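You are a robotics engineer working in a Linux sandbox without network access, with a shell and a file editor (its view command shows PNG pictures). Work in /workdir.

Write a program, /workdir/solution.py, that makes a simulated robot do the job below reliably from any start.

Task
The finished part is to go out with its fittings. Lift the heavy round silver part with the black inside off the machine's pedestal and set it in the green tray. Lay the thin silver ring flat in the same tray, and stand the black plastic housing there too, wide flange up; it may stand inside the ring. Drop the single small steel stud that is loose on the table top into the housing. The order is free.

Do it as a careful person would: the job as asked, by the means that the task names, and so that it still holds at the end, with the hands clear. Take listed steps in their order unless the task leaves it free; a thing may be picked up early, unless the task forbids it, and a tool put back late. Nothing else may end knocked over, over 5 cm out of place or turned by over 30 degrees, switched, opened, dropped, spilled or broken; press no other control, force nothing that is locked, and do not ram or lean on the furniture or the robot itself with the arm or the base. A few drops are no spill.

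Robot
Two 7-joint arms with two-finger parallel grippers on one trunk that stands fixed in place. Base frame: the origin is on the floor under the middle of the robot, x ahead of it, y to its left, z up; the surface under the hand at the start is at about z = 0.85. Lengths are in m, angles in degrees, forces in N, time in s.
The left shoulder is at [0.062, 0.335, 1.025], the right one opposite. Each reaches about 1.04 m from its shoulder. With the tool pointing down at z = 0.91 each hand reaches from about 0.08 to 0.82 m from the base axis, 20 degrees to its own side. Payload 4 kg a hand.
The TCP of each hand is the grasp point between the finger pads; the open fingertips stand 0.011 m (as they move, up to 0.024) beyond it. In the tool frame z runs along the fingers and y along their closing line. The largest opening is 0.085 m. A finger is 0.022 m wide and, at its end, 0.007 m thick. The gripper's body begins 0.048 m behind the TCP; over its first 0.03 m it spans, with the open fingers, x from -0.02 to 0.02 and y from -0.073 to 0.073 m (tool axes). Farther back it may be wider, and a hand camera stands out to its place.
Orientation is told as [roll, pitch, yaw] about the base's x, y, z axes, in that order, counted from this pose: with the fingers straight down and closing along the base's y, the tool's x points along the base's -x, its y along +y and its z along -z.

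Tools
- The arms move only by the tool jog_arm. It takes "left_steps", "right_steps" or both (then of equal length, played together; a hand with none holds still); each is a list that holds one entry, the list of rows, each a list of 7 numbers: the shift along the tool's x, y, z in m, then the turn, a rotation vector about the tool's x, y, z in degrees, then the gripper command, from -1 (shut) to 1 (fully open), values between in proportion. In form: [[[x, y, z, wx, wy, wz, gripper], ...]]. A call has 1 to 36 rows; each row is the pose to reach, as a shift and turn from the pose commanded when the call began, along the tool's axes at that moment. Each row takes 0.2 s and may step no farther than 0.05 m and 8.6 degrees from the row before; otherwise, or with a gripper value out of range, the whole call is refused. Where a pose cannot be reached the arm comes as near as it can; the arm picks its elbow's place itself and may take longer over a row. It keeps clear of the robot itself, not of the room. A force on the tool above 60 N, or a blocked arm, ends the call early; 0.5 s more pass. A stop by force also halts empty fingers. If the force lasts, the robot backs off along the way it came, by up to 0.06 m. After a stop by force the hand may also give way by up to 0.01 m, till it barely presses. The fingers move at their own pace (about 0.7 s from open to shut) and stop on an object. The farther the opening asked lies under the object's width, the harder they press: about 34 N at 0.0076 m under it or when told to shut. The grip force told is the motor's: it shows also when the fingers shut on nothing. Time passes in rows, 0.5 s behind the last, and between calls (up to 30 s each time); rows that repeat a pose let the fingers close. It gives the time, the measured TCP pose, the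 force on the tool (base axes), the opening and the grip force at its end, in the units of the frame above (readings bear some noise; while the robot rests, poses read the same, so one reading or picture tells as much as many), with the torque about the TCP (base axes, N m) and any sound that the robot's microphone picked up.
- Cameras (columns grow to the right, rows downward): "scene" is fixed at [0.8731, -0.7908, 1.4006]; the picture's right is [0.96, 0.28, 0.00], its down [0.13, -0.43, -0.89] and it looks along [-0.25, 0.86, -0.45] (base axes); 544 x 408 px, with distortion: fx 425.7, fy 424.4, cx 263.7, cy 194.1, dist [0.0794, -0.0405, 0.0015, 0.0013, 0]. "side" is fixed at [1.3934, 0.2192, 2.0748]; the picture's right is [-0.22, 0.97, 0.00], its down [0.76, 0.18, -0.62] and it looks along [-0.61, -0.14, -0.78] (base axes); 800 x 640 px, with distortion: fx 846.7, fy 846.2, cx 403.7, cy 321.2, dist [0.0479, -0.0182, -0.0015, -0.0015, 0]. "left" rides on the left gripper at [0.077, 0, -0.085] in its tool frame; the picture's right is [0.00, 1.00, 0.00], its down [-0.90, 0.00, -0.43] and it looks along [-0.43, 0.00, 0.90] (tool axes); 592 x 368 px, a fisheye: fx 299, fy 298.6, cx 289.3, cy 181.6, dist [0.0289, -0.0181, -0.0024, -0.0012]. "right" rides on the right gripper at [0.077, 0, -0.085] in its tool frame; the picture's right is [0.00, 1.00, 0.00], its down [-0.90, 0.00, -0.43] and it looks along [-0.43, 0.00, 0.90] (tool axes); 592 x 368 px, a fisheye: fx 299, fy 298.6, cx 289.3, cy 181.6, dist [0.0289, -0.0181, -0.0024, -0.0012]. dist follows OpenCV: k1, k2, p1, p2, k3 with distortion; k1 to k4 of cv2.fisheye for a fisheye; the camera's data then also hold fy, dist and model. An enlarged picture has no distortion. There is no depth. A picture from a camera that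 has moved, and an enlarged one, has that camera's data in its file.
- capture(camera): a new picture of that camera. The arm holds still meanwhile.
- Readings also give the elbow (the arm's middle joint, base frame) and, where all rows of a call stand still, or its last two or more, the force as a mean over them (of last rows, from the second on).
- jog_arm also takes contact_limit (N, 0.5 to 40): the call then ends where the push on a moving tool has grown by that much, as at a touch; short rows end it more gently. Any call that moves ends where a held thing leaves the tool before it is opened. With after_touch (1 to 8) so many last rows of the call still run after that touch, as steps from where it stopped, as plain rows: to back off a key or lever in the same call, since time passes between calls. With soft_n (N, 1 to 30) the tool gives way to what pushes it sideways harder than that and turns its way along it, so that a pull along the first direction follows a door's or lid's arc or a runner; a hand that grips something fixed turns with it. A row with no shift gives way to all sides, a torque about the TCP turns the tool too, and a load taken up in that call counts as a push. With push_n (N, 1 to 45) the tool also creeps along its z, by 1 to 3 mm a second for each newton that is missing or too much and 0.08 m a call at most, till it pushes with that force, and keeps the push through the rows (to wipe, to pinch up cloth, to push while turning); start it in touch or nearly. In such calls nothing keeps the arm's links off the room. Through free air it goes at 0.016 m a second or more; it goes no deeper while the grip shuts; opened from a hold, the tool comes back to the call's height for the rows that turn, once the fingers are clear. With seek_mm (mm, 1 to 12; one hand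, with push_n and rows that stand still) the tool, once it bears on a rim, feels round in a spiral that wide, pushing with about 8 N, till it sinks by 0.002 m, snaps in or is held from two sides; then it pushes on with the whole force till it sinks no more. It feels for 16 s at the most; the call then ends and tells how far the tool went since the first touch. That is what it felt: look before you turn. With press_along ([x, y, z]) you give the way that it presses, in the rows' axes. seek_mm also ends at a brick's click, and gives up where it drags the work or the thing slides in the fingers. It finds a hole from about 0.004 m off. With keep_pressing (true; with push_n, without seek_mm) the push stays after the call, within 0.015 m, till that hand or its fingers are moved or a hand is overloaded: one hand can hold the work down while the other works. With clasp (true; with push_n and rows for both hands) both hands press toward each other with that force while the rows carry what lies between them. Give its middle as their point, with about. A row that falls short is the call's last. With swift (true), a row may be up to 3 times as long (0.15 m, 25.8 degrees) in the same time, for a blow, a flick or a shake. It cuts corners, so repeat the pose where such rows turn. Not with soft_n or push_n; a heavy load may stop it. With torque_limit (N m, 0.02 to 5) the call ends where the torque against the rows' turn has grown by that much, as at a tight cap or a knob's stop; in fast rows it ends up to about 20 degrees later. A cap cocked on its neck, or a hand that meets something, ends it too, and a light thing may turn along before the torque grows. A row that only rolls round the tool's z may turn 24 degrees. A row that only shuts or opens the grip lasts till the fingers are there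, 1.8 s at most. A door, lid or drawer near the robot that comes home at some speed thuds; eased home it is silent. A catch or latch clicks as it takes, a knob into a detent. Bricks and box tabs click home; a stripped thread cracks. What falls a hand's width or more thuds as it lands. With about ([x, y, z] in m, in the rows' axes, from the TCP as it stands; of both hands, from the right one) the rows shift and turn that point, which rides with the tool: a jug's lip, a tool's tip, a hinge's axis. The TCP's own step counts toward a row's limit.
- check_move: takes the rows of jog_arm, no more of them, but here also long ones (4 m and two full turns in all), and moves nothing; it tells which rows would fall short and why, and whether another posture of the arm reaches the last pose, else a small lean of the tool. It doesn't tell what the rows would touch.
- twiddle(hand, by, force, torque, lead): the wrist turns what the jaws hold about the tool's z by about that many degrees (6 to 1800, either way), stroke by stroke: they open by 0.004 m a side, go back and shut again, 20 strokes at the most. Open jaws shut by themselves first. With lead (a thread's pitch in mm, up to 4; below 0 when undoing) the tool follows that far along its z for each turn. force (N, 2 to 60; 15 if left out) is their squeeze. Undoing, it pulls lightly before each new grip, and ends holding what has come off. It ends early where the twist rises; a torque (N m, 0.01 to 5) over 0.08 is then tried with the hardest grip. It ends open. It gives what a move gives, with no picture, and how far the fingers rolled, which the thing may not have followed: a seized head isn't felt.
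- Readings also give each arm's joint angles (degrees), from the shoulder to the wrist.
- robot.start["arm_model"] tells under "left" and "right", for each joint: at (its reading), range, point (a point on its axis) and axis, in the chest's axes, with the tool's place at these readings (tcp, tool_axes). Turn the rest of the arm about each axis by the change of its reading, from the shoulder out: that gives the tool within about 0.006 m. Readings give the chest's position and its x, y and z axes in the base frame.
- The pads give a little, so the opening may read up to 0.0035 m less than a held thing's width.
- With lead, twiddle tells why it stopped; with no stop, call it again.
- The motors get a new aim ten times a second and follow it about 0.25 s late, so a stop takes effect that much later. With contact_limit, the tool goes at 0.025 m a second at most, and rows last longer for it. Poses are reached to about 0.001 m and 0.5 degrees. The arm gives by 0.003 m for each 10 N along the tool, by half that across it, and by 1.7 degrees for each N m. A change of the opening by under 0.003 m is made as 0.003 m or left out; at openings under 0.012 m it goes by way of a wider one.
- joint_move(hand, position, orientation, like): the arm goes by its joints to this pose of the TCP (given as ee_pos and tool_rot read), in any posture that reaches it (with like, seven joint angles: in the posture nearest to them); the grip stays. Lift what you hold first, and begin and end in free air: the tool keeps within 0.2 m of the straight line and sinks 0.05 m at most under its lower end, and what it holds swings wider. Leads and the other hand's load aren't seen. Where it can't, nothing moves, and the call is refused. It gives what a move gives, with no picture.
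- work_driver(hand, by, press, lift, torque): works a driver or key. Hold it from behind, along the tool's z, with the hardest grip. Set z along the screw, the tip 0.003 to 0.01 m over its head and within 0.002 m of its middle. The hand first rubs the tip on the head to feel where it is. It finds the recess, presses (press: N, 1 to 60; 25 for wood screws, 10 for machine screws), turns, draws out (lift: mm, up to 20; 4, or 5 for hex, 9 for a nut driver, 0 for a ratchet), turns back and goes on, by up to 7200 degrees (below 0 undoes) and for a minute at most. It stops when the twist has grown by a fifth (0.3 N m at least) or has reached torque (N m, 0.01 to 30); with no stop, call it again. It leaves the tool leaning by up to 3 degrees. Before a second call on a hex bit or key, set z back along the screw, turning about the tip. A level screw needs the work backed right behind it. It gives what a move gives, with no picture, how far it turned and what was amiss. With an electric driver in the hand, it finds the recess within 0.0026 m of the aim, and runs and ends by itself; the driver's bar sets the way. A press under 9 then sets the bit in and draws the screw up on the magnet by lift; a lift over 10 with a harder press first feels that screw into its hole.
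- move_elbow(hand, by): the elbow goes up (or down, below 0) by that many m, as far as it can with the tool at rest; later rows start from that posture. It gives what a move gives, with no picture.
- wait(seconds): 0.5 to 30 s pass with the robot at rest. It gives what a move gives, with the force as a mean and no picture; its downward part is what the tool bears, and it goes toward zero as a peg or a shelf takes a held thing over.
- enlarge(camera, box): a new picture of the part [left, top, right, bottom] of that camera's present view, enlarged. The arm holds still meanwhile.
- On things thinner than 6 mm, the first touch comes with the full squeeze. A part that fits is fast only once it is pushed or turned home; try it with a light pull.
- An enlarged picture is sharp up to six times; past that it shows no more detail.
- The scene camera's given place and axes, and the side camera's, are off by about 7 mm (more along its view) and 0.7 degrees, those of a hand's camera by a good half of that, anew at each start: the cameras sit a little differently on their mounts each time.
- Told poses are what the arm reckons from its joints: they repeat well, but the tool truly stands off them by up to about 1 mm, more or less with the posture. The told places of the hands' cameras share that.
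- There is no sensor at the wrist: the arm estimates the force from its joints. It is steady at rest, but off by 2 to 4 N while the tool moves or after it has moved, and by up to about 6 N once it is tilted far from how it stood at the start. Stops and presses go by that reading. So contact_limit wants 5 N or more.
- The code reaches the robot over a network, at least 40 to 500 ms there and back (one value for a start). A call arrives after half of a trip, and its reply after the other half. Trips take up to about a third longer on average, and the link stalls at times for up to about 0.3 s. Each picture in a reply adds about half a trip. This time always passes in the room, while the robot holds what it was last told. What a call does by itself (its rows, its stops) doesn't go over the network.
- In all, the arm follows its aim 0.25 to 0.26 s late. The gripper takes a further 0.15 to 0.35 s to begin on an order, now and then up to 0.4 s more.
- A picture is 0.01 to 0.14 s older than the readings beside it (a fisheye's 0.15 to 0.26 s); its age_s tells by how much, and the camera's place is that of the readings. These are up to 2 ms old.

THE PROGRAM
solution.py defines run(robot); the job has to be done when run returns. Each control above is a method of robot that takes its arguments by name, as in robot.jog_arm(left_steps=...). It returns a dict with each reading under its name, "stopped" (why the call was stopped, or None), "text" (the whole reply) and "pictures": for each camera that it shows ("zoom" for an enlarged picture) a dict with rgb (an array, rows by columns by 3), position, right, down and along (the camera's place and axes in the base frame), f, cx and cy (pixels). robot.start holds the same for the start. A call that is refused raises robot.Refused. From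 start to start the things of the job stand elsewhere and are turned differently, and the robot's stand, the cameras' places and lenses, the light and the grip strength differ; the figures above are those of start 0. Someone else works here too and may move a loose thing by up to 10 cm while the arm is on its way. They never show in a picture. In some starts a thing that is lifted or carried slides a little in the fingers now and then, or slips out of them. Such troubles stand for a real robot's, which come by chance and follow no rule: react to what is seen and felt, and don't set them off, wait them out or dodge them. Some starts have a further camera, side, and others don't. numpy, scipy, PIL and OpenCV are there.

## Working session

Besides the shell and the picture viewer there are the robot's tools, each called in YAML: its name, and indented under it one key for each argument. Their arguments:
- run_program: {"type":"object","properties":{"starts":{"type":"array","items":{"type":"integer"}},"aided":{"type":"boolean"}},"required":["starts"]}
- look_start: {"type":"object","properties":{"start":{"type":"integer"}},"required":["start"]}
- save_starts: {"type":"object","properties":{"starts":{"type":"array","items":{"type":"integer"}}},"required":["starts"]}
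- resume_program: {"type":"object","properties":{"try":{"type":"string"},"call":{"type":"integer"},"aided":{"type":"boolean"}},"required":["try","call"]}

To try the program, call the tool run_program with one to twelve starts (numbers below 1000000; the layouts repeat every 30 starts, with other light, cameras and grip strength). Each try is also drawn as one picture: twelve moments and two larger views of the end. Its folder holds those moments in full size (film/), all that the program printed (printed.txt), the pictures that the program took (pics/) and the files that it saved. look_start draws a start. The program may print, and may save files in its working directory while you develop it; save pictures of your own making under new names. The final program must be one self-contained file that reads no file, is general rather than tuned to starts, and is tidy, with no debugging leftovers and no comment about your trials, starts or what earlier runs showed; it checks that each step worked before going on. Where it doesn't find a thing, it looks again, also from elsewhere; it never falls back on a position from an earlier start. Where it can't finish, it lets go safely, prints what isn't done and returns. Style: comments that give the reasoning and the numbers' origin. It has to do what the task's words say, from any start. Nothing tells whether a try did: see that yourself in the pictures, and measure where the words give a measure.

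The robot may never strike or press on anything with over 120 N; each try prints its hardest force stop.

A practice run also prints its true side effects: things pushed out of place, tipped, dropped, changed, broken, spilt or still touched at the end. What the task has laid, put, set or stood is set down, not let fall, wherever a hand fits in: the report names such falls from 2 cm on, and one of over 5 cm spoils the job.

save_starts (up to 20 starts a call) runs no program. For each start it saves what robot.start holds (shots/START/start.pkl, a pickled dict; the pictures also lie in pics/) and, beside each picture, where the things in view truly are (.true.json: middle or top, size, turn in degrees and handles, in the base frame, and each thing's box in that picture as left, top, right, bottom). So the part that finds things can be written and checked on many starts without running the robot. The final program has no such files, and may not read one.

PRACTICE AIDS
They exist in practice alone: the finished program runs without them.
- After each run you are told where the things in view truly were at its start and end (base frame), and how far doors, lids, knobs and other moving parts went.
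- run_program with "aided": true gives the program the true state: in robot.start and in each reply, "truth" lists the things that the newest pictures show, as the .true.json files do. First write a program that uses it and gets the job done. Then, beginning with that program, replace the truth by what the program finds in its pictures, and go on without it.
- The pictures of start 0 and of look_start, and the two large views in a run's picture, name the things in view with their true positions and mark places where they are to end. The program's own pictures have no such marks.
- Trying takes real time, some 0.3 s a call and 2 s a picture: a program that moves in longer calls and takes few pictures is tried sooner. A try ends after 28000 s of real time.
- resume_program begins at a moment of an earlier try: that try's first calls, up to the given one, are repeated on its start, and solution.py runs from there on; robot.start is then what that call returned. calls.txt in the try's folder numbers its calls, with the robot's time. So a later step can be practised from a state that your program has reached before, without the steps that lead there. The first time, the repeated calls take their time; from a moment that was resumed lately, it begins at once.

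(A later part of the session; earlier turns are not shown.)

```bash
cd /workdir && cat src/core.py src/arm.py
```

```text
from collections import namedtuple

import cv2
import numpy as np
from scipy.optimize import least_squares
from scipy.spatial.transform import Rotation

UP = np.array([0.0, 0.0, 1.0])
TABLE = 0.85


class Trouble(Exception):
    """A step that cannot be finished."""


# ---------------------------------------------------------------------------------------------------- geometry

def unit(azimuth):
    """Level unit vector(s) at an azimuth in degrees."""
    a = np.radians(azimuth)
    return np.stack([np.cos(a), np.sin(a), np.zeros_like(a)], -1)


def azimuth_of(v):
    return float(np.degrees(np.arctan2(v[1], v[0])))


def wrap(angle, period=360.0):
    return (angle + period / 2) % period - period / 2


def spin(degrees):
    """Rotation matrix of a rotation vector in degrees."""
    return Rotation.from_rotvec(np.radians(degrees)).as_matrix()


def at(p, z):
    return np.array([p[0], p[1], z], float)


def apart(p, q):
    """Level distance."""
    return float(np.hypot(p[0] - q[0], p[1] - q[1]))


class Pose:
    """A frame; called, it gives base coordinates. A thing's origin is the middle of its foot, a hand's is its TCP."""

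    def __init__(self, origin, axes):
        self.origin, self.axes = np.array(origin, float), axes
        self.tilt = float(np.degrees(np.arccos(np.clip(axes[2, 2], -1, 1))))
        self.yaw = azimuth_of(axes[:, 0])

    def __call__(self, local):
        return self.origin + np.asarray(local) @ self.axes.T

    def local(self, points):
        return (points - self.origin) @ self.axes

    def __matmul__(self, inner):
        return Pose(self(inner.origin), self.axes @ inner.axes)

    def inverse(self):
        return Pose(self.local(np.zeros(3)), self.axes.T)

    def nudged(self, change):
        return Pose(self.origin + change[:3], spin(change[3:]) @ self.axes)

    def moved_to(self, origin):
        return Pose(origin, self.axes)

    def raised(self, by):
        return Pose(self.origin + by * UP, self.axes)


def upright(origin, yaw=0.0):
    return Pose(origin, spin(yaw * UP))


# ---------------------------------------------------------------------------------------------------- pictures

CAMERA_AT = np.array([0.077, 0.0, -0.085])  # hand camera in tool axes
CAMERA_SLANT = 25.5                         # degrees that it looks toward the fingers
CAMERA_AXES = spin([0, -CAMERA_SLANT, 0]) @ spin([0, 0, 90])
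FULL_OPENING = 0.085


def fingertip(opening):
    """How far the fingertips stand beyond the TCP. They swing on 57 mm links: 11 mm when open, 24 mm when shut."""
    return np.sqrt(0.0569 ** 2 - (opening / 2 - 0.0054) ** 2) - 0.0321


class View:
    """A hand camera's picture. `mount` corrects the told camera pose: shift (m) and turn (degrees), camera axes."""

    def __init__(self, picture, mount, opening):
        self.picture, self.opening = picture, opening
        self.focal = np.array([picture["f"], picture.get("fy", picture["f"])], float)
        self.middle = np.array([picture["cx"], picture["cy"]], float)
        self.fisheye = picture["dist"] if picture.get("model") == "fisheye" else None
        self.rgb = cv2.GaussianBlur(np.asarray(picture["rgb"], np.float32), (0, 0), 0.8)
        red, green, blue = np.moveaxis(self.rgb, -1, 0)
        # Steps in the logarithm do not depend on the light. Red leaves out the tray's green and the blue lamp.
        self.images = {"light": np.log(0.7 * red + 0.3 * green + 8),
                       "green": (green - (red + blue) / 2) / (np.median(green) + 8),
                       "yellow": (np.minimum(red, green) - blue) / (np.maximum(red, green) + 30)}
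        self.set_mount(mount)

    def set_mount(self, mount):
        told = np.array([self.picture[axis] for axis in ("right", "down", "along")], float)
        self.mount = mount
        self.position = np.array(self.picture["position"], float) + mount[:3] @ told
        self.axes = spin(mount[3:]) @ told

    def local(self, points):
        return (points - self.position) @ self.axes.T

    def project(self, points):
        q = self.local(points)
        if self.fisheye is None:
            scale = 1 / np.maximum(q[..., 2], 1e-3)
        else:
            r = np.maximum(np.hypot(q[..., 0], q[..., 1]), 1e-9)
            angle = np.minimum(np.arctan2(r, q[..., 2]), 1.4)
            scale = angle * np.polyval([*self.fisheye[::-1], 1.0], angle ** 2) / r
        return self.middle + self.focal * q[..., :2] * scale[..., None]

    def behind_gripper(self, points):
        """Whether the line of sight meets a finger (22 mm wide, spreading out behind its tip) or the palm."""
        sight = self.local(points) @ CAMERA_AXES.T
        hidden = np.zeros(sight.shape[:-1], bool)
        for side in (0.015, 0.0, -0.015):
            share = (side - CAMERA_AT[0]) / np.minimum(sight[..., 0], -1e-6)
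            out = np.abs(share * sight[..., 1]) - self.opening / 2
            back = fingertip(self.opening) + 0.005 - CAMERA_AT[2] - share * sight[..., 2]
            hidden |= (share < 1) & (back > 0) & (out < 0.012 + 0.5 * back) & ((out > -0.005) | (back > 0.055))
        return hidden

    def sample(self, image, points):
        """Values of one of `images` at points (rows x columns x 3); NaN where they are not in sight."""
        values = cv2.remap(self.images[image], self.project(points).astype(np.float32), None, cv2.INTER_LINEAR,
                           borderValue=np.nan)
        return np.where(self.behind_gripper(points), np.float32("nan"), values)


# ---------------------------------------------------------------------------------------------------- arms

TOOL_DOWN = np.diag([-1.0, 1.0, -1.0])  # tool axes at the orientation [0, 0, 0]
WRIST_BACK = 0.3095                     # from the TCP to the wrist's middle
# The machine's nozzle hangs down to z = 1.295 from x = 0.61 on, so a wrist that is high stays nearer than this.
WRIST_AHEAD = 0.47
CLEAR_HEIGHT = 1.0                      # TCP height at which the fingers clear the housing, the tallest loose thing


def tool(roll, lean=0.0, toward=None):
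    """Tool axes with the camera on the side `roll` and the fingers leaned from straight down toward `toward`."""
    toward = roll if toward is None else toward
    return spin(lean * unit(toward - 90)) @ spin((roll - 180) * UP) @ TOOL_DOWN


def wrist_of(hand):
    return hand([0, 0, -WRIST_BACK])


class Arm:
    """One arm, moved by poses in the base frame, with its hand camera."""

    def __init__(self, robot, side):
        self.robot, self.side = robot, side
        self.outward = 1 if side == "left" else -1
        # The last joint turns the camera from the robot's side (180) by way of the inner side to the far one.
        self.rolls = 180 + 90 * self.outward, 180 + 180 * self.outward
        self.mid_roll = 180 + 140 * self.outward
        self.shoulder = np.array([0.062, 0.335 * self.outward, 1.025])
        self.mount = np.zeros(6)
        self.opening = FULL_OPENING
        self.read(robot.start)
        self.aim = self.hand

    def read(self, reply):
        turn = Rotation.from_euler("xyz", reply[self.side + "_tool_rot"], degrees=True)
        self.hand = Pose(reply[self.side + "_ee_pos"], turn.as_matrix() @ TOOL_DOWN)
        self.width = float(reply[self.side + "_grip_width"])
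        self.joints, self.elbow = reply[self.side + "_joint angles"], reply[self.side + "_elbow"]

    def lean_and_roll(self, axes):
        """Split an orientation into the fingers' lean (a rotation vector) and the camera's side (an azimuth)."""
        pivot = np.cross(-UP, axes[:, 2])
        lean = pivot / max(np.linalg.norm(pivot), 1e-9) * np.degrees(np.arccos(np.clip(-axes[2, 2], -1, 1)))
        return lean, self.mid_roll + wrap(azimuth_of(spin(-lean) @ axes[:, 0]) - self.mid_roll)

    def move(self, *waypoints, step=0.04, turn=7.5, touch=None):
        """Go straight from pose to pose, by `step` and `turn` a row. False if stopped or out of reach."""
        poses = []
        for a, b in zip((self.aim, *waypoints), waypoints):
            (lean_a, roll_a), (lean_b, roll_b) = self.lean_and_roll(a.axes), self.lean_and_roll(b.axes)
            angle = np.linalg.norm(lean_b - lean_a) + abs(roll_b - roll_a)
            count = int(np.ceil(max(np.linalg.norm(b.origin - a.origin) / step, angle / turn) - 1e-3))
            poses += [Pose(a.origin + s * (b.origin - a.origin),
                           spin(lean_a + s * (lean_b - lean_a)) @ tool(roll_a + s * (roll_b - roll_a)))
                      for s in np.linspace(0, 1, count + 1)[1:]]
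        rows = min(36, int(170 / turn))  # a call stays under half a turn, beyond which a rotation vector flips
        return all(self.play(poses[i:i + rows], touch) for i in range(0, len(poses), rows))

    def play(self, poses, touch=None):
        grip = float(np.clip(2 * self.opening / FULL_OPENING - 1, -1, 1))
        rows = [[*self.aim.local(pose.origin).tolist(),
                 *Rotation.from_matrix(self.aim.axes.T @ pose.axes).as_rotvec(degrees=True).tolist(), grip] for pose in poses]
        limit = {} if touch is None else {"contact_limit": touch}
        reply = self.robot.jog_arm(**{self.side + "_steps": [rows]}, **limit)
        self.read(reply)
        # After a stop or a row out of reach the robot counts on from where the tool is, not from the row.
        if reply["stopped"] or "out of reach" in reply["text"]:
            self.aim = self.hand
            return not reply["stopped"] and np.linalg.norm(self.hand.origin - poses[-1].origin) < 0.003
        self.aim = poses[-1]
        return True

    def travel(self, goal):
        """Take an empty hand to a pose: out from under the nozzle, up, across, down, and in again."""
        start, end = (hand.nudged([-max(wrist_of(hand)[0] - WRIST_AHEAD, 0), 0, 0, 0, 0, 0]) for hand in (self.aim, goal))
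        up, over = (hand.moved_to(at(hand.origin, max(hand.origin[2], CLEAR_HEIGHT))) for hand in (start, end))
        if not self.move(start, up, over):
            self.move(self.aim.raised(0.03))
            self.straighten()
            self.move(over)
        self.straighten()
        return self.move(end, goal)

    def straighten(self, swing=0):
        """With the elbow above the shoulder, joints 1 and 3 trade turns till one of them is at its end. So the arm is
        put back in its plain posture, where joint 1 points to the wrist and joints 3 and 5 are straight, or in one
        with the elbow `swing` degrees inward of that."""
        if abs(self.joints[2] - swing) < 30 and abs(self.joints[4]) < 90:
            return
        reach = wrist_of(self.aim) - self.shoulder
        heading, bend = azimuth_of(reach), self.joints[3]
        upper = np.degrees(np.arctan2(np.hypot(*reach[:2]), reach[2])) - bend / 2
        roll = self.lean_and_roll(self.aim.axes)[1]
        like = [0.7 * swing - self.outward * heading, upper, swing, bend, 0, 70, 180 - self.outward * (roll - 180 - heading)]
        turn = Rotation.from_matrix(self.aim.axes @ TOOL_DOWN).as_euler("xyz", degrees=True)
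        try:
            reply = self.robot.joint_move(hand=self.side, position=self.aim.origin.tolist(), orientation=turn.tolist(), like=like)
        except self.robot.Refused:
            return
        self.read(reply)
        if reply["stopped"]:
            self.aim = self.hand

    def feel(self, goal, touch):
        """Go slowly to a pose, up to a push of `touch` newtons; gives how far before it the hand was stopped."""
        self.move(goal, step=0.004, touch=touch)
        return np.linalg.norm(self.hand.origin - goal.origin)

    def jaws(self, opening):
        self.opening = opening
        self.play([self.aim] * 3)

    def holds(self):
        """Whether there is something between the fingers, once they have had time to shut."""
        if self.opening > 0:
            return False
        self.jaws(0)
        return self.width > 0.003

    def swing_elbow(self, height):
        self.read(self.robot.move_elbow(hand=self.side, by=float(height - self.elbow[2])))

    def stand_by(self):
        """Wait high up on the arm's own side, with the tray in view. What is still held is first put down."""
        if self.holds():
            self.feel(self.aim.moved_to(at(self.aim.origin, TABLE + 0.027)), touch=7)
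            self.jaws(self.width + 0.008)
            self.move(self.aim.raised(0.06), step=0.01)
        self.opening = FULL_OPENING
        self.travel(Pose([0.33, 0.36 * self.outward, 1.17], tool(180, 20, toward=-90 * self.outward)))

    def look(self):
        """A picture once the arm is still: it is 0.2 s older than the pose that it is labelled with."""
        self.read(self.robot.wait(seconds=0.5))
        return View(self.robot.capture(camera=self.side)["pictures"][self.side], self.mount, self.width)

    def look_at(self, point, roll, distance):
        """A picture with the fingers aimed at `point`; they lean as needed to keep the wrist in free room."""
        out = np.clip(point[1] * self.outward, -0.08, 0.42)
        way = at(point, 0) - [np.clip(point[0], 0.25, WRIST_AHEAD), out * self.outward, 0]
        lean = np.degrees(np.arcsin(min(np.linalg.norm(way) / (distance + WRIST_BACK), 0.5)))
        axes = tool(roll, lean, toward=azimuth_of(way))
        self.opening = FULL_OPENING
        self.travel(Pose(point - distance * axes[:, 2], axes))
        return self.look()

    def zoom(self, view, point, radius):
        """The ball about `point`, enlarged from the present view."""
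        reach = view.focal[0] * radius / np.linalg.norm(point - view.position)
        size = np.array(view.rgb.shape[1::-1]) - 1
        middle = np.clip(view.project(point), 20, size - 20)
        box = np.r_[np.maximum(middle - reach, 0), np.minimum(middle + reach, size)]
        reply = self.robot.enlarge(camera=self.side, box=[int(b) for b in box])
        return View(reply["pictures"]["zoom"], self.mount, self.width)
```

```bash
cd /workdir && cat src/vision.py; cat debug.py; cat pr.sh mk.sh
```

```text
# ---------------------------------------------------------------------------------------------------- outlines
# An outline is an array of rows: a point, the way to the lighter (greener) side of the edge, and the edge's tangent.

def circle(radius, count, lighter):
    """`lighter` is 1 for outside, -1 for inside."""
    around = np.arange(count) * 360 / count
    return np.hstack([radius * unit(around), lighter * unit(around), unit(around + 90)])


def line(start, end, count):
    """The lighter side is on the left of the way from start to end."""
    along = np.subtract(end, start) / np.linalg.norm(np.subtract(end, start))
    return np.hstack([np.linspace(start, end, count), np.tile([*unit(azimuth_of(along) + 90), *along], (count, 1))])


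def placed(outlines, pose):
    """Outlines that are given in the frame `pose`, joined into one."""
    return (np.vstack(outlines).reshape(-1, 3) @ pose.axes.T).reshape(-1, 9) + np.r_[pose.origin, np.zeros(6)]


def turned(yaw):
    return upright(np.zeros(3), yaw)


class Shape:
    """How a thing looks. `outline` is searched for on a grid of `cell` at each of `turns`; `details` tell the turn
    of a round thing. Both are given in the frame `face`, which stands at `middle` and slants down toward x.
    An edge counts as seen within `slack`."""

    def __init__(self, name, middle, outline, cell, details=(), slant=0.0, turns=(0,), slack=0.002, image="light"):
        self.name, self.cell, self.turns, self.slack, self.image = name, cell, turns, slack, image
        self.middle = np.array(middle, float)
        self.face = Pose(middle, spin([0, slant, 0]))
        self.outline, self.whole = placed(outline, self.face), placed([*outline, *details], self.face)
        self.details = self.whole[len(self.outline):]
        self.radius = np.hypot(*self.whole[:, :2].T).max()


# The sizes were measured in calibrated pictures of the things.
TRAY_FLOOR, TRAY_RIM = 0.004, 0.024
TRAY_ROOM = np.array([0.172, 0.092])  # half the inner length and width
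TRAY = Shape("green tray", TRAY_RIM * UP, cell=0.005, turns=range(0, 180, 4), slack=0.001, image="green",
             outline=[placed([line([along, out, 0], [-along, out, 0], count)], turned(yaw + half))
                      for yaw, along, out, count in ((0, 0.16, 0.1004, 40), (90, 0.08, 0.1804, 20)) for half in (0, 180)])

# The ring: the inner edge of its shiny bead, and the sides of its three upright tabs.
RING_TABS = np.array([28.0, 141.0, -128.5])
TAB = [line([0.080, -0.0065, 0.009], [0.0825, -0.0065, 0.014], 4), line([0.0825, 0.0065, 0.014], [0.080, 0.0065, 0.009], 4)]
RING = Shape("ring", 0.016 * UP, [circle(0.0745, 72, 1)], cell=0.002, details=[placed(TAB, turned(tab)) for tab in RING_TABS])

# The housing: the rim of its slanting flange, the bore 11 mm deeper, and the lug on the rim. The tube that it stands
# on is 7 mm off the bore.
LUG_SIDE, TUBE = 136, np.array([-0.005, 0.005, 0])
LUG = [line([0.074, 0.0118, 0], [0.085, 0.0067, 0], 6), line([0.087, 0.004, 0], [0.087, -0.004, 0], 4),
       line([0.085, -0.0067, 0], [0.074, -0.0118, 0], 6)]
HOUSING = Shape("housing", [0.0027, 0, 0.082], [circle(0.071, 48, 1), placed([circle(0.0408, 48, 1)], upright(-0.0113 * UP))],
                cell=0.0025, details=[placed(LUG, turned(LUG_SIDE))], slant=14.5, turns=range(0, 360, 30))

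# The part: the bright cap on its hub, the inside of its rim, and six brass inserts, one between each two spokes.
PART = Shape("round part", 0.0507 * UP, [circle(0.0075, 36, -1), placed([circle(0.065, 36, 1)], upright(0.0093 * UP))],
             cell=0.0015, slack=0.0015,
             details=[placed([circle(0.0027, 8, -1)], upright(0.0626 * unit(a) - 0.0027 * UP)) for a in range(0, 360, 60)])

# How far a fit may take a pose: shifts in m, turns in degrees.
SHIFTED = np.array([0.02, 0.02, 0, 0, 0, 0])
TURNED = np.array([0.02, 0.02, 0, 0, 0, 10])
TILTED = np.array([0.02, 0.02, 0.02, 10, 10, 0])
MOUNT = np.array([0.003, 0.003, 0.007, 0.4, 0.4, 0.4])  # the stated scatter of a hand camera on its mount

Edges = namedtuple("Edges", "in_sight step offset plane")
EDGE_STEP = 0.05  # a 5 % step within 1.5 mm stands clear of the grain


def plan_grid(middle, radius, cell):
    steps = np.arange(-radius, radius + cell / 2, cell)
    return middle + np.stack([*np.meshgrid(steps, steps, indexing="ij"), np.zeros((len(steps),) * 2)], -1)


def peaks(score, count):
    """Indices of the highest local maxima."""
    tops = np.argwhere(score >= cv2.dilate(score, np.ones((9, 9), np.uint8)))
    return [tuple(top) for top in tops[np.argsort(-score[tuple(tops.T)])[:count]]]


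def search(view, shape, surface, radius, count):
    """Likeliest poses standing on the frame `surface`: those where the picture, redrawn from above at the height of
    each outline point, slopes the way that the outline says."""
    margin = int(shape.radius / shape.cell) + 2
    grid = plan_grid(np.zeros(3), radius + margin * shape.cell, shape.cell)
    size = len(grid) - 2 * margin
    heights = np.round(shape.outline[:, 2] / 0.004) * 0.004
    slopes = {}
    for height in set(heights):
        slope = np.gradient(cv2.GaussianBlur(view.sample(shape.image, surface(grid + height * UP)), (5, 5), 1))
        slopes[height] = np.nan_to_num(slope / (np.hypot(*slope) + 0.04))  # a glare counts no more than a plain edge
    scores = np.zeros((len(shape.turns), size, size), np.float32)
    for score, turn in zip(scores, shape.turns):
        for row, height in zip(placed([shape.outline], turned(turn)).astype(np.float32), heights):
            i, j = np.round(row[:2] / shape.cell).astype(int) + margin
            for slope, share in zip(slopes[height], row[3:5]):
                score += share * slope[i:i + size, j:j + size]
    return [surface @ upright(grid[i + margin, j + margin], shape.turns[scores[:, i, j].argmax()])
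            for i, j in peaks(scores.max(0), count)]


def trace(view, shape, outline, pose, reach):
    """The strongest edge within `reach` of each outline point; `plane` is the normal of the plane of sight through it."""
    points, normals, tangents = pose(outline[:, :3]), outline[:, 3:6] @ pose.axes.T, outline[:, 6:] @ pose.axes.T
    offsets = np.arange(-reach - 0.00075, reach + 0.0008, 0.00025)
    profile = view.sample(shape.image, points[:, None] + offsets[:, None] * normals[:, None])
    rise = profile[:, 6:] - profile[:, :-6]
    in_sight = np.isfinite(rise).all(1)
    if shape is TRAY:  # where its outer wall shows, the green ends at the wall's foot and not at the rim
        in_sight &= ((view.position - points) * normals).sum(1) > 0
    rise = np.where(in_sight[:, None], rise, 0)
    weight = np.maximum(rise - 0.7 * rise.max(1, keepdims=True), 0) + 1e-9
    offset = weight @ offsets[3:-3] / weight.sum(1)
    plane = np.cross(points + offset[:, None] * normals - view.position, tangents) @ view.axes.T
    return Edges(in_sight, rise.max(1), offset, plane / np.linalg.norm(plane, axis=1, keepdims=True))


def fit(views, shape, outline, start, spread, reaches=(0.006, 0.003, 0.002), calibrate=False):
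    """Move a pose, and with `calibrate` the views' mount, till the outline lies on the pictures' edges."""

    def misses(change, edges, scale):
        points = start.nudged(change[:6] * spread)(outline[:, :3])
        for view in views if calibrate else ():
            view.set_mount(change[6:] * MOUNT)
        return np.concatenate([change] + [(view.local(points) * e.plane).sum(1)[e.step > EDGE_STEP] / scale
                                          for view, e in zip(views, edges)])

    change = np.zeros(12 if calibrate else 6)
    for reach in reaches:
        edges = [trace(view, shape, outline, start.nudged(change[:6] * spread), reach) for view in views]
        change = least_squares(misses, change, loss="cauchy", args=(edges, max(reach / 5, shape.slack / 3)), max_nfev=15).x
        misses(change, edges, 1.0)
    return start.nudged(change[:6] * spread)


def support(views, shape, pose):
    """The share of the outline in sight that lies on an edge, in the worst view. A third is taken to be in sight."""
    shares = []
    for view in views:
        e = trace(view, shape, shape.whole, pose, 0.003)
        shares.append(np.sum((e.step > EDGE_STEP) & (np.abs(e.offset) < shape.slack)) / max(e.in_sight.sum(), len(e.step) / 3))
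    return min(shares)


def refine(views, shape, pose, spread):
    """Fit a round thing: first its outline, then the turn at which its details show best, then all together."""
    pose = fit(views, shape, shape.outline, pose, spread)
    turns = [shape.face @ turned(yaw) @ shape.face.inverse() for yaw in range(0, 360, 2)]
    tilts = np.array([(pose @ turn).tilt for turn in turns])
    if tilts.min() < 4:  # a face that slants as on a standing thing tells the turn better than a faint detail does
        turns = [turn for turn, tilt in zip(turns, tilts) if tilt < 5]
    copies = np.vstack([placed([shape.details], turn) for turn in turns])
    steps = sum(np.clip(trace(view, shape, copies, pose, 0.002).step, 0, 0.3) for view in views)
    pose = pose @ turns[steps.reshape(len(turns), -1).sum(1).argmax()]
    return fit(views, shape, shape.whole, pose, np.maximum(spread, [0, 0, 0, 0, 0, 1]), (0.004, 0.002, 0.002))


def best_fit(views, shape, starts, spread):
    """The best supported of the fits from several starts, and its support."""
    poses = [refine(views, shape, pose, spread) for pose in starts]
    return max(((pose, support(views, shape, pose)) for pose in poses), key=lambda pair: pair[1])


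def light_spots(view, grid):
    """By how much a stud-sized spot is lighter than everything 14 mm about it, on a 1 mm grid. Spots on something
    much darker than the table, as the machine's bolts are, do not count."""
    light = view.sample("light", grid)
    inner, outer = (cv2.GaussianBlur(light, (size, size), size / 4) for size in (11, 5))
    about = np.array([np.roll(outer, np.round(14 * way[:2]).astype(int), (0, 1)) for way in unit(np.arange(0, 360, 22.5))])
    lighter = inner - np.sort(about, 0)[-2]
    return np.nan_to_num(np.where(about.mean(0) > np.nanmedian(light) - 0.4, lighter, 0), nan=0.0)




# ---- development hooks
STUD_NAME="stud"
def _p(*a):
    with open('log.txt','a') as f: print(*a,file=f)
np.set_printoptions(precision=4,suppress=True,linewidth=220)
TRUTH={}; NOW=[0.0]
NAMES={'green tray':'outfeed tray','ring':'bezel ring','housing':'plastic housing','round part':'round part','stud':'spare stud'}
def _t(t): return f"[{t['centre'][0]:.3f},{t['centre'][1]:.3f},{t['centre'][2]:.3f}] t{t.get('tilt')} y{t.get('yaw')}"
def note(tag,name,pose,*more):
    t=TRUTH.get(NAMES[name])
    _p(f"{NOW[0]:6.1f} {tag} {name}:",pose and f"{pose.origin} t{pose.tilt:.1f} y{pose.yaw:.1f}",*[np.round(m,4) for m in more],'| true',t and _t(t))
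class Spy:
    def __init__(s,robot): s.robot=robot; s.start=robot.start; s.Refused=robot.Refused; s.n=0; s.j={}; s.take(robot.start)
    def take(s,r):
        NOW[0]=r.get('time_s',NOW[0])
        for t in r.get('truth',[]) or []:
            if 'centre' in t and t['name'] in NAMES.values() and 'size' in t: TRUTH[t['name']]=t
    def __getattr__(s,name):
        def call(**kw):
            try: r=getattr(s.robot,name)(**kw)
            except s.robot.Refused as e: _p('REFUSED',name,e); raise
            s.n+=1; s.take(r)
            if name=='joint_move': _p(f"{NOW[0]:6.1f} #{s.n} jm",kw['hand'][0],np.round(kw['position'],2),np.round(s.j.get(kw['hand'],0)),'->',np.round(r[kw['hand']+'_joint angles']),r['stopped'] or '',np.round((np.array(r[kw['hand']+'_ee_pos'])-kw['position'])*1000,1))
            for h in ('left','right'):
                if h+'_joint angles' in r: s.j[h]=r[h+'_joint angles']
            if name in ('jog_arm','move_elbow'):
                side=kw.get('hand') or ('left' if 'left_steps' in kw else 'right')
                shut=name=='jog_arm' and kw[side+'_steps'][0][0][6]<-0.9
                oor='out of reach' in r['text']
                if shut or r['stopped'] or oor or name=='move_elbow' or 'sound' in r['text'].lower():
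                    extra=[l for l in r['text'].split('\n') if 'sound' in l.lower() or 'out of reach' in l]
                    _p(f"{NOW[0]:6.1f}   #{s.n} {side[0]} {np.array(r[side+'_ee_pos'])} {r[side+'_tool_rot']} w{r[side+'_grip_width']} g{r[side+'_grip_force']} F{r[side+'_force']}",(r['stopped'] or '')[:90],[e.replace('hand out of reach, approached as far as the arm can','OOR')[:150] for e in extra] or '', np.round(r[side+'_joint angles']).astype(int).tolist())
            return r
        return call
_run=run
def run(robot): _run(Spy(robot))
#!/bin/bash
# pr.sh NNN_startS
cut -c1-260 runs/$1/log.txt | sed 's/stopped in row/ST/; s/ (\(left\|right\) hand)//; s/the force on the tool changed by as much as was asked[^[]*/touch /; s/; the commanded[^[]*/ /; s/   */ /g' | grep -v " jm "
#!/bin/bash
cat src/core.py src/vision.py src/arm.py src/job.py "$@" > solution.py; python3 -m py_compile solution.py
```

```bash
cd /workdir && ./pr.sh 033_start60 | cut -c1-200; ls runs/033_start60 runs/033_start60/pics | head -150
```

```text
 23.4 calibrated green tray: [0.4158 0.0004 0.85 ] t0.0 y90.3 [ 0.0006 0.0051 -0.0027 -0.649 -0.4359 0.5256] 0.9865 | true [0.415,0.000,0.862] t0 y-90.0
 60.1 calibrated green tray: [0.415 0.0005 0.85 ] t0.0 y90.2 [ 0.0014 0.0005 -0.0025 -0.0107 0.3514 0.2094] 0.9706 | true [0.415,0.000,0.862] t0 y-90.0
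 65.7 sighting ring: [ 0.6345 -0.2514 0.8533] t2.5 y176.3 0.9167 | true [0.635,-0.253,0.865] t0 y176.0
 77.2 measured ring: [ 0.634 -0.2539 0.8494] t1.7 y176.6 0.7188 | true [0.635,-0.253,0.865] t0 y176.0
 87.9 unmoved ring: [ 0.6339 -0.2516 0.85 ] t0.0 y176.6 0.81 0.0023 | true [0.635,-0.253,0.865] t0 y176.0
 92.8 #53 r [ 0.5593 -0.2581 0.8772] [-11.5, 0.0, -86.0] w0.0063 g33.6 F[0.0, 2.2, 2.0] [4, 44, -6, 75, 3, 73, 84]
 94.6 #54 r [ 0.5594 -0.2591 0.9232] [-11.6, 0.0, -86.0] w0.0063 g33.9 F[1.5, 1.7, -3.2] [5, 41, -5, 71, 2, 80, 84]
 98.1 #55 r [ 0.3554 -0.2989 0.9229] [-11.0, -0.2, -53.0] w0.0063 g33.9 F[0.2, 1.8, -2.5] [0, 16, -14, 115, 10, 60, 108]
 103.1 #56 r [0.3894 0.0126 0.9226] [-11.0, -0.3, -19.5] w0.0063 g34.2 F[0.9, 0.6, -3.0] [35, 38, -24, 80, 18, 76, 98]
 106.1 in hand ring: [0.4114 0.0784 0.903 ] t3.2 y-3.1 0.75 [-0.0025 -0.0035 0.0072] | true [0.416,0.083,0.911] t1 y-119.0
 108.3 #62 r [0.3891 0.0131 0.9226] [-11.0, 0.0, -19.6] w0.0063 g33.6 F[0.9, 0.7, -2.7] [35, 39, -24, 79, 18, 76, 98]
 111.3 #63 r [0.3895 0.0121 0.8813] [-11.0, 0.0, -19.6] w0.0063 g34.1 F[0.2, 1.5, -1.8] [35, 41, -24, 83, 20, 71, 97]
 122.8 sighting ring: [0.4183 0.0825 0.8587] t1.5 y-119.1 1.0 | true [0.416,0.083,0.869] t0 y-119.0
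 133.2 measured ring: [0.4176 0.0822 0.8543] t1.6 y-119.0 0.8333 | true [0.416,0.083,0.869] t0 y-119.0
 157.7 sighting housing: [0.498 0.3461 0.8469] t4.6 y30.2 0.9082 | true [0.488,0.345,0.900] t0 y-15.0
 168.4 measured housing: [0.4908 0.3393 0.8497] t3.5 y32.5 0.8036 | true [0.488,0.345,0.900] t0 y-15.0
 180.0 unmoved housing: [0.4951 0.3439 0.85 ] t0.0 y32.5 0.85 0.0024 | true [0.488,0.345,0.900] t0 y-15.0
 187.2 #103 l [0.5213 0.2972 0.9172] [0.9, 0.1, 32.6] w0.0407 g31.3 F[-1.7, 0.5, 7.1] [-7, 30, -17, 94, 11, 59, 134]
 188.7 #104 l [0.522 0.2976 0.9612] [-0.1, 0.0, 32.5] w0.0397 g28.1 F[-0.1, 2.3, 0.4] [-8, 27, -18, 90, 9, 65, 136]
 193.1 #105 l [0.4452 0.0438 0.9603] [-0.2, -0.2, 34.7] w0.0397 g28.6 F[-1.6, 2.1, -0.7] [22, 29, -22, 86, 12, 66, 99]
 196.0 in hand housing: [0.4227 0.0892 0.8903] t1.8 y33.9 0.8333 [ 0.008 0.0043 -0.0049] | true [0.416,0.090,0.941] t4 y-16.0
 198.2 #111 l [0.4452 0.044 0.9609] [-0.2, -0.1, 34.7] w0.0397 g27.5 F[-1.9, 2.3, -0.7] [22, 29, -22, 86, 12, 66, 99]
 201.4 #112 l [0.4457 0.0444 0.9251] [0.3, 0.0, 34.7] w0.0397 g28.5 F[-1.9, 1.3, -0.6] ST 11: touch [24, 32, -20, 89, 12, 62, 99]
 211.6 sighting housing: [0.4301 0.0738 0.8504] t11.9 y-20.3 0.8036 | true [0.416,0.090,0.904] t0 y-15.0
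 222.2 measured housing: [0.4249 0.0816 0.852 ] t4.9 y8.3 0.7589 | true [0.416,0.090,0.904] t0 y-15.0
 234.1 unmoved housing: [0.428 0.0823 0.852 ] t4.9 y8.3 0.77 0.0031 | true [0.416,0.090,0.904] t0 y-15.0
 241.0 #134 l [0.4301 0.0336 0.924 ] [-4.0, -1.7, 8.8] w0.0428 g31.3 F[-1.2, 1.7, 7.5] [20, 29, -25, 95, 13, 54, 121]
 242.8 #135 l [0.4329 0.0298 0.9648] [0.2, -0.6, 8.9] w0.026 g33.3 F[0.9, 1.5, 2.8] ST 3: the held thing left the tool [23, 29, -25, 86, 14, 67, 120]
 244.2 #136 l [0.4329 0.0297 0.9648] [0.1, -0.6, 8.9] w0.026 g33.5 F[0.8, 1.6, 3.0] [23, 29, -25, 86, 14, 67, 120]
 245.6 #137 l [0.4332 0.0288 0.9644] [0.2, -0.6, 9.0] w0.026 g34.5 F[-0.8, 2.7, 0.8] ST 3: touch [23, 29, -25, 86, 14, 67, 120]
 257.2 sighting housing: [0.4412 0.0451 0.8587] t6.3 y49.2 0.6964 | true [0.435,0.051,0.912] t18 y-7.0
 267.7 measured housing: [0.4532 0.0226 0.874 ] t30.0 y1.1 0.7946 | true [0.435,0.051,0.912] t18 y-7.0
 279.9 unmoved housing: [0.4499 0.0224 0.874 ] t30.0 y1.1 0.47 0.0033 | true [0.435,0.051,0.912] t18 y-7.0
 287.2 #159 l [0.4361 0.0064 0.9576] [-27.5, -11.9, 1.2] w0.0376 g33.3 F[-1.2, 1.3, 6.6] [3, 21, -34, 112, -10, 26, 157]
 289.7 #160 l [ 0.454 -0.0309 0.9619] [-0.5, 0.0, 1.1] w0.0353 g31.1 F[-0.5, 2.3, 1.1] [33, 35, -17, 74, 10, 71, 129]
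 291.7 #161 l [0.414 0.0345 0.9608] [-0.3, 0.1, 0.1] w0.0353 g31.1 F[0.3, 0.8, -0.9] [27, 26, -19, 90, 9, 65, 132]
 294.6 in hand housing: [0.4092 0.0918 0.9106] t5.8 y-66.1 0.5208 [ 0.0009 -0.0022 0.0145] | true [0.415,0.090,0.930] t7 y-17.0
 296.9 #167 l [0.4145 0.035 0.9603] [-0.3, 0.1, -0.3] w0.0353 g30.8 F[-0.4, 0.7, 0.0] [27, 26, -19, 90, 9, 65, 133]
 299.3 #168 l [0.4144 0.0339 0.9374] [-0.3, 0.1, -0.3] w0.0353 g30.9 F[0.1, 2.6, 2.5] ST 8: touch [28, 28, -17, 92, 9, 61, 133]
 311.3 sighting housing: [0.3954 0.0748 0.8531] t21.2 y-151.7 0.7857 | true [0.413,0.089,0.904] t0 y-15.0
 321.8 measured housing: [0.4171 0.0864 0.8535] t1.8 y32.4 0.7411 | true [0.413,0.089,0.904] t0 y-15.0
 343.3 inside stud: None 0.5383 | true [0.395,-0.335,0.860] t0 y-17.0
 348.0 spot stud: [ 0.396 -0.335 0.862] t0.0 y0.0 0.348 | true [0.395,-0.335,0.860] t0 y-17.0
 358.7 stud stud: [ 0.395 -0.335 0.866] t0.0 y0.0 0.3991 | true [0.395,-0.335,0.860] t0 y-17.0
 370.6 #211 r [ 0.3954 -0.3348 0.8767] [0.0, 0.2, -90.2] w0.0132 g33.6 F[-0.8, 0.0, 1.4] [-1, 18, 0, 121, 0, 41, 91]
 378.5 #212 r [0.416 0.0598 0.9994] [-0.1, 0.1, -90.1] w0.0132 g33.8 F[-0.8, 0.5, 1.1] [43, 32, -7, 71, 4, 77, 39]
 379.7 #213 r [0.4154 0.0888 0.9995] [0.0, 0.1, -90.1] w0.0132 g33.3 F[-0.9, 1.6, 0.3] [46, 35, -8, 66, 4, 79, 37]
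 380.9 unmoved housing: [0.4198 0.0859 0.854 ] t0.0 y32.4 0.79 0.002 | true [0.413,0.089,0.904] t0 y-15.0
 386.1 #216 r [0.4154 0.0888 0.9206] [-0.1, 0.1, -90.2] w0.0132 g33.8 F[-0.4, 0.5, 0.8] [45, 39, -8, 75, 5, 67, 37]
 393.5 inside stud: None 2.456 | true [0.415,0.089,0.868] t0 y-27.0
 402.8 sighting round part: [ 0.9264 -0.1367 0.965 ] t2.0 y72.3 0.8083 | true [0.930,-0.135,0.992] t0 y-90.0
 406.4 measured round part: [ 0.9269 -0.1375 0.964 ] t1.1 y-47.6 0.8583 | true [0.930,-0.135,0.992] t0 y-90.0
 412.5 #233 r [ 0.8581 -0.1374 1.0893] [0.3, 47.0, -179.8] w0.0853 g0.1 F[-1.4, 2.0, 0.8] [44, 67, 101, 53, -88, 67, 14]
 420.9 #238 r [ 0.9234 -0.1378 1.0114] [-0.3, 47.1, 179.6] w0.0693 g0.5 F[-1.4, 2.0, 2.5] ST 12: touch [36, 74, 98, 41, -91, 60, 8]
 422.9 #239 r [ 0.9222 -0.1373 1.0128] [-0.5, 47.2, 179.5] w0.0615 g33.6 F[-0.5, 3.2, 4.3] [36, 74, 98, 42, -91, 60, 8]
 424.3 #240 r [ 0.9229 -0.1378 1.0131] [-0.3, 46.4, -179.8] w0.0615 g33.0 F[-1.1, 3.1, -6.9] [35, 74, 98, 40, -91, 61, 7]
 426.1 #241 r [ 0.9002 -0.1475 1.018 ] [0.1, 46.7, -179.6] w0.0611 g31.9 F[-2.0, 3.8, -8.9] [40, 72, 97, 50, -91, 61, 14]
 428.4 #242 r [ 0.8776 -0.1585 1.0358] [0.2, 47.4, -179.9] w0.0 g27.5 F[-1.0, 1.9, 1.5] ST 5: the held thing left the tool [43, 71, 98, 57, -92, 62, 19]
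 429.7 #243 r [ 0.877 -0.1576 1.0352] [0.3, 47.3, -179.8] w0.0 g27.6 F[-1.4, 2.3, 3.1] [43, 71, 98, 57, -92, 62, 19]
 431.7 #244 r [ 0.8775 -0.1584 1.0947] [0.3, 47.2, -179.8] w0.0 g27.5 F[-1.6, 1.1, 0.8] [40, 66, 100, 49, -88, 67, 14]
 434.4 sighting round part: [ 0.8994 -0.1567 0.9682] t6.2 y11.8 0.886 | true [0.899,-0.157,0.995] t6 y-90.0
 438.2 measured round part: [ 0.8993 -0.1573 0.9679] t6.3 y-47.7 0.8158 | true [0.899,-0.157,0.995] t6 y-90.0
 441.0 #253 r [ 0.8268 -0.1614 1.0888] [0.2, 46.9, -179.7] w0.0853 g0.1 F[-1.7, 1.8, 0.6] [48, 66, 104, 64, -91, 68, 23]
 449.4 #258 r [ 0.8902 -0.1603 1.0141] [-7.5, 50.7, 174.4] w0.0695 g0.5 F[-0.4, 2.4, 2.8] ST 12: touch [43, 74, 98, 62, -102, 59, 24]
 451.7 #259 r [ 0.8899 -0.1612 1.0154] [-7.4, 50.6, 174.3] w0.0615 g33.3 F[-2.2, 0.7, 3.2] [43, 74, 98, 62, -102, 59, 24]
 453.1 #260 r [ 0.8903 -0.1603 1.0205] [0.0, 52.8, 180.0] w0.0615 g32.5 F[-2.3, 2.6, -12.1] [45, 75, 100, 63, -100, 56, 24]
 455.4 #261 r [ 0.8724 -0.1677 1.0319] [0.0, 52.9, -180.0] w0.0615 g32.9 F[-2.7, 2.6, -12.6] [47, 73, 100, 68, -100, 57, 28]
 456.6 #262 r [ 0.8728 -0.168 1.0432] [0.0, 52.9, -180.0] w0.0615 g33.1 F[-2.4, 2.8, -12.0] [46, 72, 100, 67, -99, 58, 27]
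 457.7 #263 r [ 0.8721 -0.1678 1.0547] [0.0, 52.9, 180.0] w0.0615 g32.6 F[-1.4, 2.1, -12.0] [46, 71, 100, 66, -98, 58, 26]
 458.9 #264 r [ 0.8727 -0.168 1.0662] [0.0, 52.9, -180.0] w0.0615 g33.0 F[-0.6, 1.6, -11.5] [46, 70, 100, 64, -97, 59, 25]
 464.8 #265 r [ 0.6203 -0.1674 1.069 ] [-0.3, 46.6, -145.3] w0.0611 g33.0 F[-1.8, 2.1, -12.2] [60, 49, 103, 106, -94, 86, 88]
 467.5 #266 r [ 0.6199 -0.1678 1.0693] [-0.2, 46.9, -145.2] w0.0611 g32.4 F[-2.8, 1.2, -10.8] [61, 34, 86, 107, -85, 65, 89]
 470.8 #267 r [ 0.6196 -0.1673 0.9442] [-0.1, 46.9, -145.3] w0.0611 g32.6 F[-3.1, 0.8, -11.1] [52, 44, 72, 118, -104, 64, 110]
 476.8 #268 r [ 0.4154 -0.0943 0.9452] [-0.1, 47.1, -89.3] w0.0611 g32.8 F[-0.9, 0.8, -11.2] [45, 36, 64, 121, -75, 88, 147]
 479.6 in hand round part: [ 0.4162 -0.0892 0.8951] t2.6 y102.9 0.9615 [ 0.0013 0.0011 -0.0019] | true [0.412,-0.086,0.923] t2 y1.0
 481.7 #274 r [ 0.4145 -0.0954 0.9468] [0.8, 49.7, -88.3] w0.0611 g33.2 F[-2.3, 0.9, -12.9] [42, 37, 62, 122, -76, 90, 150]
 483.1 #275 r [ 0.4136 -0.095 0.9463] [0.7, 49.7, -88.3] w0.0611 g32.6 F[-2.8, 1.2, -11.4] [42, 37, 62, 122, -76, 90, 151]
 486.2 #276 r [ 0.4135 -0.095 0.9185] [0.6, 49.7, -88.4] w0.0611 g32.1 F[-2.2, -0.3, -9.1] ST 11: touch [40, 40, 59, 123, -78, 89, 155]
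 501.6 sighting round part: [ 0.3837 -0.0883 0.8807] t36.0 y165.1 0.525 | true [0.411,-0.084,0.896] t10 y1.0
 512.1 measured round part: [ 0.4132 -0.0782 0.8694] t11.0 y103.2 0.8917 | true [0.411,-0.084,0.896] t10 y1.0
 519.2 unmoved round part: [ 0.4139 -0.0788 0.8694] t11.0 y103.2 0.85 0.0009 | true [0.411,-0.084,0.896] t10 y1.0
 525.0 #298 r [ 0.4133 -0.0858 0.9063] [-10.8, 2.0, -167.1] w0.0615 g33.3 F[-0.4, -1.5, 1.9] [24, 23, -4, 108, -12, 46, -7]
 526.2 #299 r [ 0.4135 -0.0913 0.9304] [-10.8, 1.9, -167.1] w0.0615 g33.6 F[-1.0, 0.8, -11.9] [24, 20, -4, 106, -11, 50, -7]
 527.5 #300 r [ 0.4138 -0.0917 0.9334] [-0.3, 0.1, -166.8] w0.0615 g33.7 F[0.7, 1.1, -12.8] [33, 23, -1, 100, 0, 57, -21]
 528.5 #301 r [ 0.415 -0.089 0.9328] [-0.3, 0.1, -166.7] w0.0615 g33.6 F[0.7, 1.0, -12.0] [33, 23, -1, 100, 0, 57, -21]
 531.4 in hand round part: [ 0.4155 -0.0909 0.8955] t1.6 y103.2 0.8814 [ 0.0004 -0.0009 0.0004] | true [0.412,-0.089,0.923] t1 y1.0
 533.5 #307 r [ 0.4145 -0.0874 0.9334] [-1.8, 0.6, -166.7] w0.0615 g33.8 F[-1.2, 0.8, -12.3] [32, 22, -1, 101, -1, 56, -19]
 534.9 #308 r [ 0.4145 -0.0875 0.933 ] [-1.8, 0.5, -166.8] w0.0615 g33.9 F[-1.0, 1.0, -12.4] [32, 22, -1, 101, -1, 56, -19]
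 537.5 #309 r [ 0.4145 -0.0875 0.9139] [-2.9, 0.4, -166.5] w0.0615 g32.2 F[-1.5, 1.8, -9.1] ST 9: touch [31, 24, -2, 103, -2, 52, -18]
 544.5 sighting round part: [ 0.4232 -0.0795 0.8699] t9.6 y46.1 0.85 | true [0.420,-0.085,0.896] t10 y4.0
 555.0 measured round part: [ 0.4221 -0.0793 0.8691] t10.8 y45.6 0.9 | true [0.420,-0.085,0.896] t10 y4.0
 562.3 unmoved round part: [ 0.4227 -0.0798 0.8691] t10.8 y45.6 0.8 0.0009 | true [0.420,-0.085,0.896] t10 y4.0
 567.7 #330 r [ 0.4228 -0.0868 0.9064] [-9.6, 1.7, -164.3] w0.0615 g34.0 F[-0.8, 0.7, 1.2] [26, 24, -2, 105, -11, 48, -4]
 568.8 #331 r [ 0.4231 -0.0918 0.9308] [-8.7, 1.6, -164.4] w0.0615 g33.6 F[-0.9, 1.4, -11.6] [26, 22, -1, 103, -10, 52, -6]
 570.1 #332 r [ 0.4225 -0.0915 0.934 ] [2.2, 0.3, -164.9] w0.0615 g33.0 F[-0.6, 0.8, -12.6] [36, 24, 2, 98, 1, 58, -20]
 571.1 #333 r [ 0.4151 -0.0888 0.9345] [2.1, 0.4, -164.9] w0.0615 g33.8 F[-0.4, 1.1, -11.6] [37, 23, 2, 99, 2, 58, -21]
 574.0 in hand round part: [ 0.4167 -0.0917 0.8964] t2.6 y45.3 0.9167 [ 0.0009 -0.0013 -0.0001] | true [0.413,-0.090,0.924] t2 y3.0
 575.9 #339 r [ 0.4143 -0.0878 0.9337] [0.7, 0.3, -164.9] w0.0615 g33.8 F[-1.1, -0.1, -12.0] [36, 23, 2, 100, 0, 57, -19]
 577.3 #340 r [ 0.4146 -0.0876 0.9336] [0.8, 0.3, -164.9] w0.0615 g33.9 F[-1.3, -0.1, -12.1] [36, 23, 2, 100, 0, 58, -19]
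 580.2 #341 r [ 0.4145 -0.0884 0.9111] [0.0, 0.6, -165.0] w0.0619 g33.7 F[-0.5, 1.8, -12.1] ST 10: touch [35, 24, 1, 102, 0, 53, -19]
 587.2 sighting round part: [ 0.3885 -0.0973 0.8724] t32.7 y57.5 0.5167 | true [0.414,-0.089,0.896] t10 y6.0
 597.9 measured round part: [ 0.4165 -0.0831 0.8689] t10.6 y48.0 0.875 | true [0.414,-0.089,0.896] t10 y6.0
 605.5 unmoved round part: [ 0.417 -0.0835 0.8689] t10.6 y48.0 0.91 0.0006 | true [0.414,-0.089,0.896] t10 y6.0
 611.0 #362 r [ 0.4164 -0.0903 0.9067] [-9.4, 3.0, -161.9] w0.0615 g33.2 F[-1.5, -2.8, 1.2] [27, 23, 0, 107, -12, 46, -1]
 612.2 #363 r [ 0.4147 -0.0944 0.9317] [-8.8, 2.7, -161.7] w0.0615 g33.8 F[-1.3, 1.7, -11.1] [28, 20, 0, 105, -11, 51, -2]
 613.5 #364 r [ 0.4158 -0.0943 0.9347] [1.3, -0.1, -162.2] w0.0615 g33.4 F[-1.2, 0.8, -11.6] [37, 23, 4, 100, 0, 58, -16]
 614.6 #365 r [ 0.4147 -0.0876 0.9343] [1.2, -0.1, -162.2] w0.0615 g33.5 F[-0.9, 1.1, -12.3] [38, 23, 4, 99, 0, 58, -16]
 617.6 in hand round part: [ 0.4159 -0.09 0.8966] t1.9 y47.9 0.8833 [ 0.0006 -0.001 0.0007] | true [0.412,-0.088,0.924] t2 y6.0
 619.6 #371 r [ 0.4148 -0.0861 0.9342] [0.1, -0.1, -162.1] w0.0615 g33.9 F[-0.5, 1.3, -13.4] [37, 23, 3, 99, -1, 58, -15]
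 621.0 #372 r [ 0.4147 -0.0862 0.934 ] [0.1, -0.1, -162.1] w0.0615 g33.3 F[-0.5, 1.4, -13.4] [37, 23, 3, 99, -1, 58, -15]
 623.9 #373 r [ 0.4144 -0.0873 0.9106] [-1.0, 0.1, -161.7] w0.0615 g33.5 F[-0.2, -0.1, -11.0] ST 10: touch [35, 24, 2, 102, -2, 53, -13]
 630.7 sighting round part: [ 0.3953 -0.1097 0.9082] t42.7 y115.1 0.55 | true [0.415,-0.088,0.896] t10 y9.0
 641.2 measured round part: [ 0.4175 -0.0824 0.8679] t10.2 y51.3 0.9167 | true [0.415,-0.088,0.896] t10 y9.0
 648.8 unmoved round part: [ 0.4173 -0.0829 0.8679] t10.2 y51.3 0.91 0.0006 | true [0.415,-0.088,0.896] t10 y9.0
 654.7 #394 r [ 0.4172 -0.0887 0.9055] [-8.4, 3.8, -159.1] w0.0615 g33.7 F[-2.0, 1.0, 1.1] [29, 23, 1, 107, -12, 46, 1]
 655.9 #395 r [ 0.4172 -0.0922 0.9307] [-7.5, 3.5, -159.6] w0.0615 g33.7 F[-0.4, 0.5, -11.3] [30, 20, 2, 105, -10, 50, -2]
 657.3 #396 r [ 0.4167 -0.0923 0.9344] [1.8, -0.3, -159.5] w0.0615 g33.7 F[0.3, 0.9, -13.1] [38, 23, 4, 99, 0, 58, -13]
 658.3 #397 r [ 0.4155 -0.0874 0.9343] [1.7, -0.3, -159.5] w0.0615 g33.5 F[-0.7, 1.3, -13.0] [38, 23, 4, 99, 0, 59, -14]
 661.2 in hand round part: [ 0.4163 -0.0892 0.8978] t1.5 y50.8 0.9138 [ 0.0007 -0.0001 0.0017] | true [0.413,-0.088,0.925] t1 y9.0
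 663.1 #403 r [ 0.4139 -0.0869 0.9323] [1.2, -0.3, -159.5] w0.0615 g33.5 F[-1.2, 1.1, -13.3] [38, 23, 4, 99, -1, 58, -14]
 664.5 #404 r [ 0.4139 -0.0869 0.9322] [1.2, -0.3, -159.5] w0.0615 g33.4 F[-1.1, 1.0, -13.3] [38, 23, 4, 99, -1, 58, -14]
 667.2 #405 r [ 0.4146 -0.0881 0.9096] [0.6, -0.2, -159.6] w0.0615 g34.4 F[-0.7, 1.5, -11.3] ST 10: touch [37, 25, 4, 102, -1, 54, -13]
runs/033_start60:
calls.txt
film
film.png
log.txt
pics
printed.txt
solution.py

runs/033_start60/pics:
000_left.json
000_left.png
000_right.json
000_right.png
000_scene.json
000_scene.png
000_side.json
000_side.png
006_left.json
006_left.png
009_left.json
009_left.png
015_left.json
015_left.png
019_left.json
019_left.png
029_right.json
029_right.png
032_right.json
032_right.png
037_right.json
037_right.png
042_right.json
042_right.png
047_right.json
047_right.png
051_right.json
051_right.png
052_zoom.json
052_zoom.png
056_right.json
056_right.png
057_zoom.json
057_zoom.png
059_left.json
059_left.png
064_right.json
064_right.png
074_left.json
074_left.png
076_right.json
076_right.png
077_zoom.json
077_zoom.png
087_right.json
087_right.png
091_right.json
091_right.png
092_zoom.json
092_zoom.png
095_right.json
095_right.png
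097_zoom.json
097_zoom.png
099_left.json
099_left.png
109_left.json
109_left.png
113_left.json
113_left.png
114_zoom.json
114_zoom.png
117_left.json
117_left.png
118_zoom.json
118_zoom.png
121_right.json
121_right.png
125_left.json
125_left.png
132_right.json
132_right.png
135_left.json
135_left.png
136_zoom.json
136_zoom.png
144_left.json
144_left.png
147_left.json
147_left.png
148_zoom.json
148_zoom.png
152_left.json
152_left.png
153_zoom.json
153_zoom.png
155_right.json
155_right.png
161_left.json
161_left.png
173_left.json
173_left.png
177_left.json
177_left.png
178_zoom.json
178_zoom.png
181_left.json
181_left.png
182_zoom.json
182_zoom.png
184_right.json
184_right.png
189_left.json
189_left.png
196_right.json
196_right.png
198_left.json
198_left.png
199_zoom.json
199_zoom.png
208_left.json
208_left.png
211_left.json
211_left.png
212_zoom.json
212_zoom.png
215_left.json
215_left.png
216_zoom.json
216_zoom.png
218_right.json
218_right.png
227_right.json
227_right.png
228_zoom.json
228_zoom.png
231_right.json
231_right.png
235_right.json
235_right.png
236_zoom.json
236_zoom.png
240_right.json
240_right.png
241_zoom.json
241_zoom.png
246_right.json
246_right.png
252_right.json
252_right.png
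```

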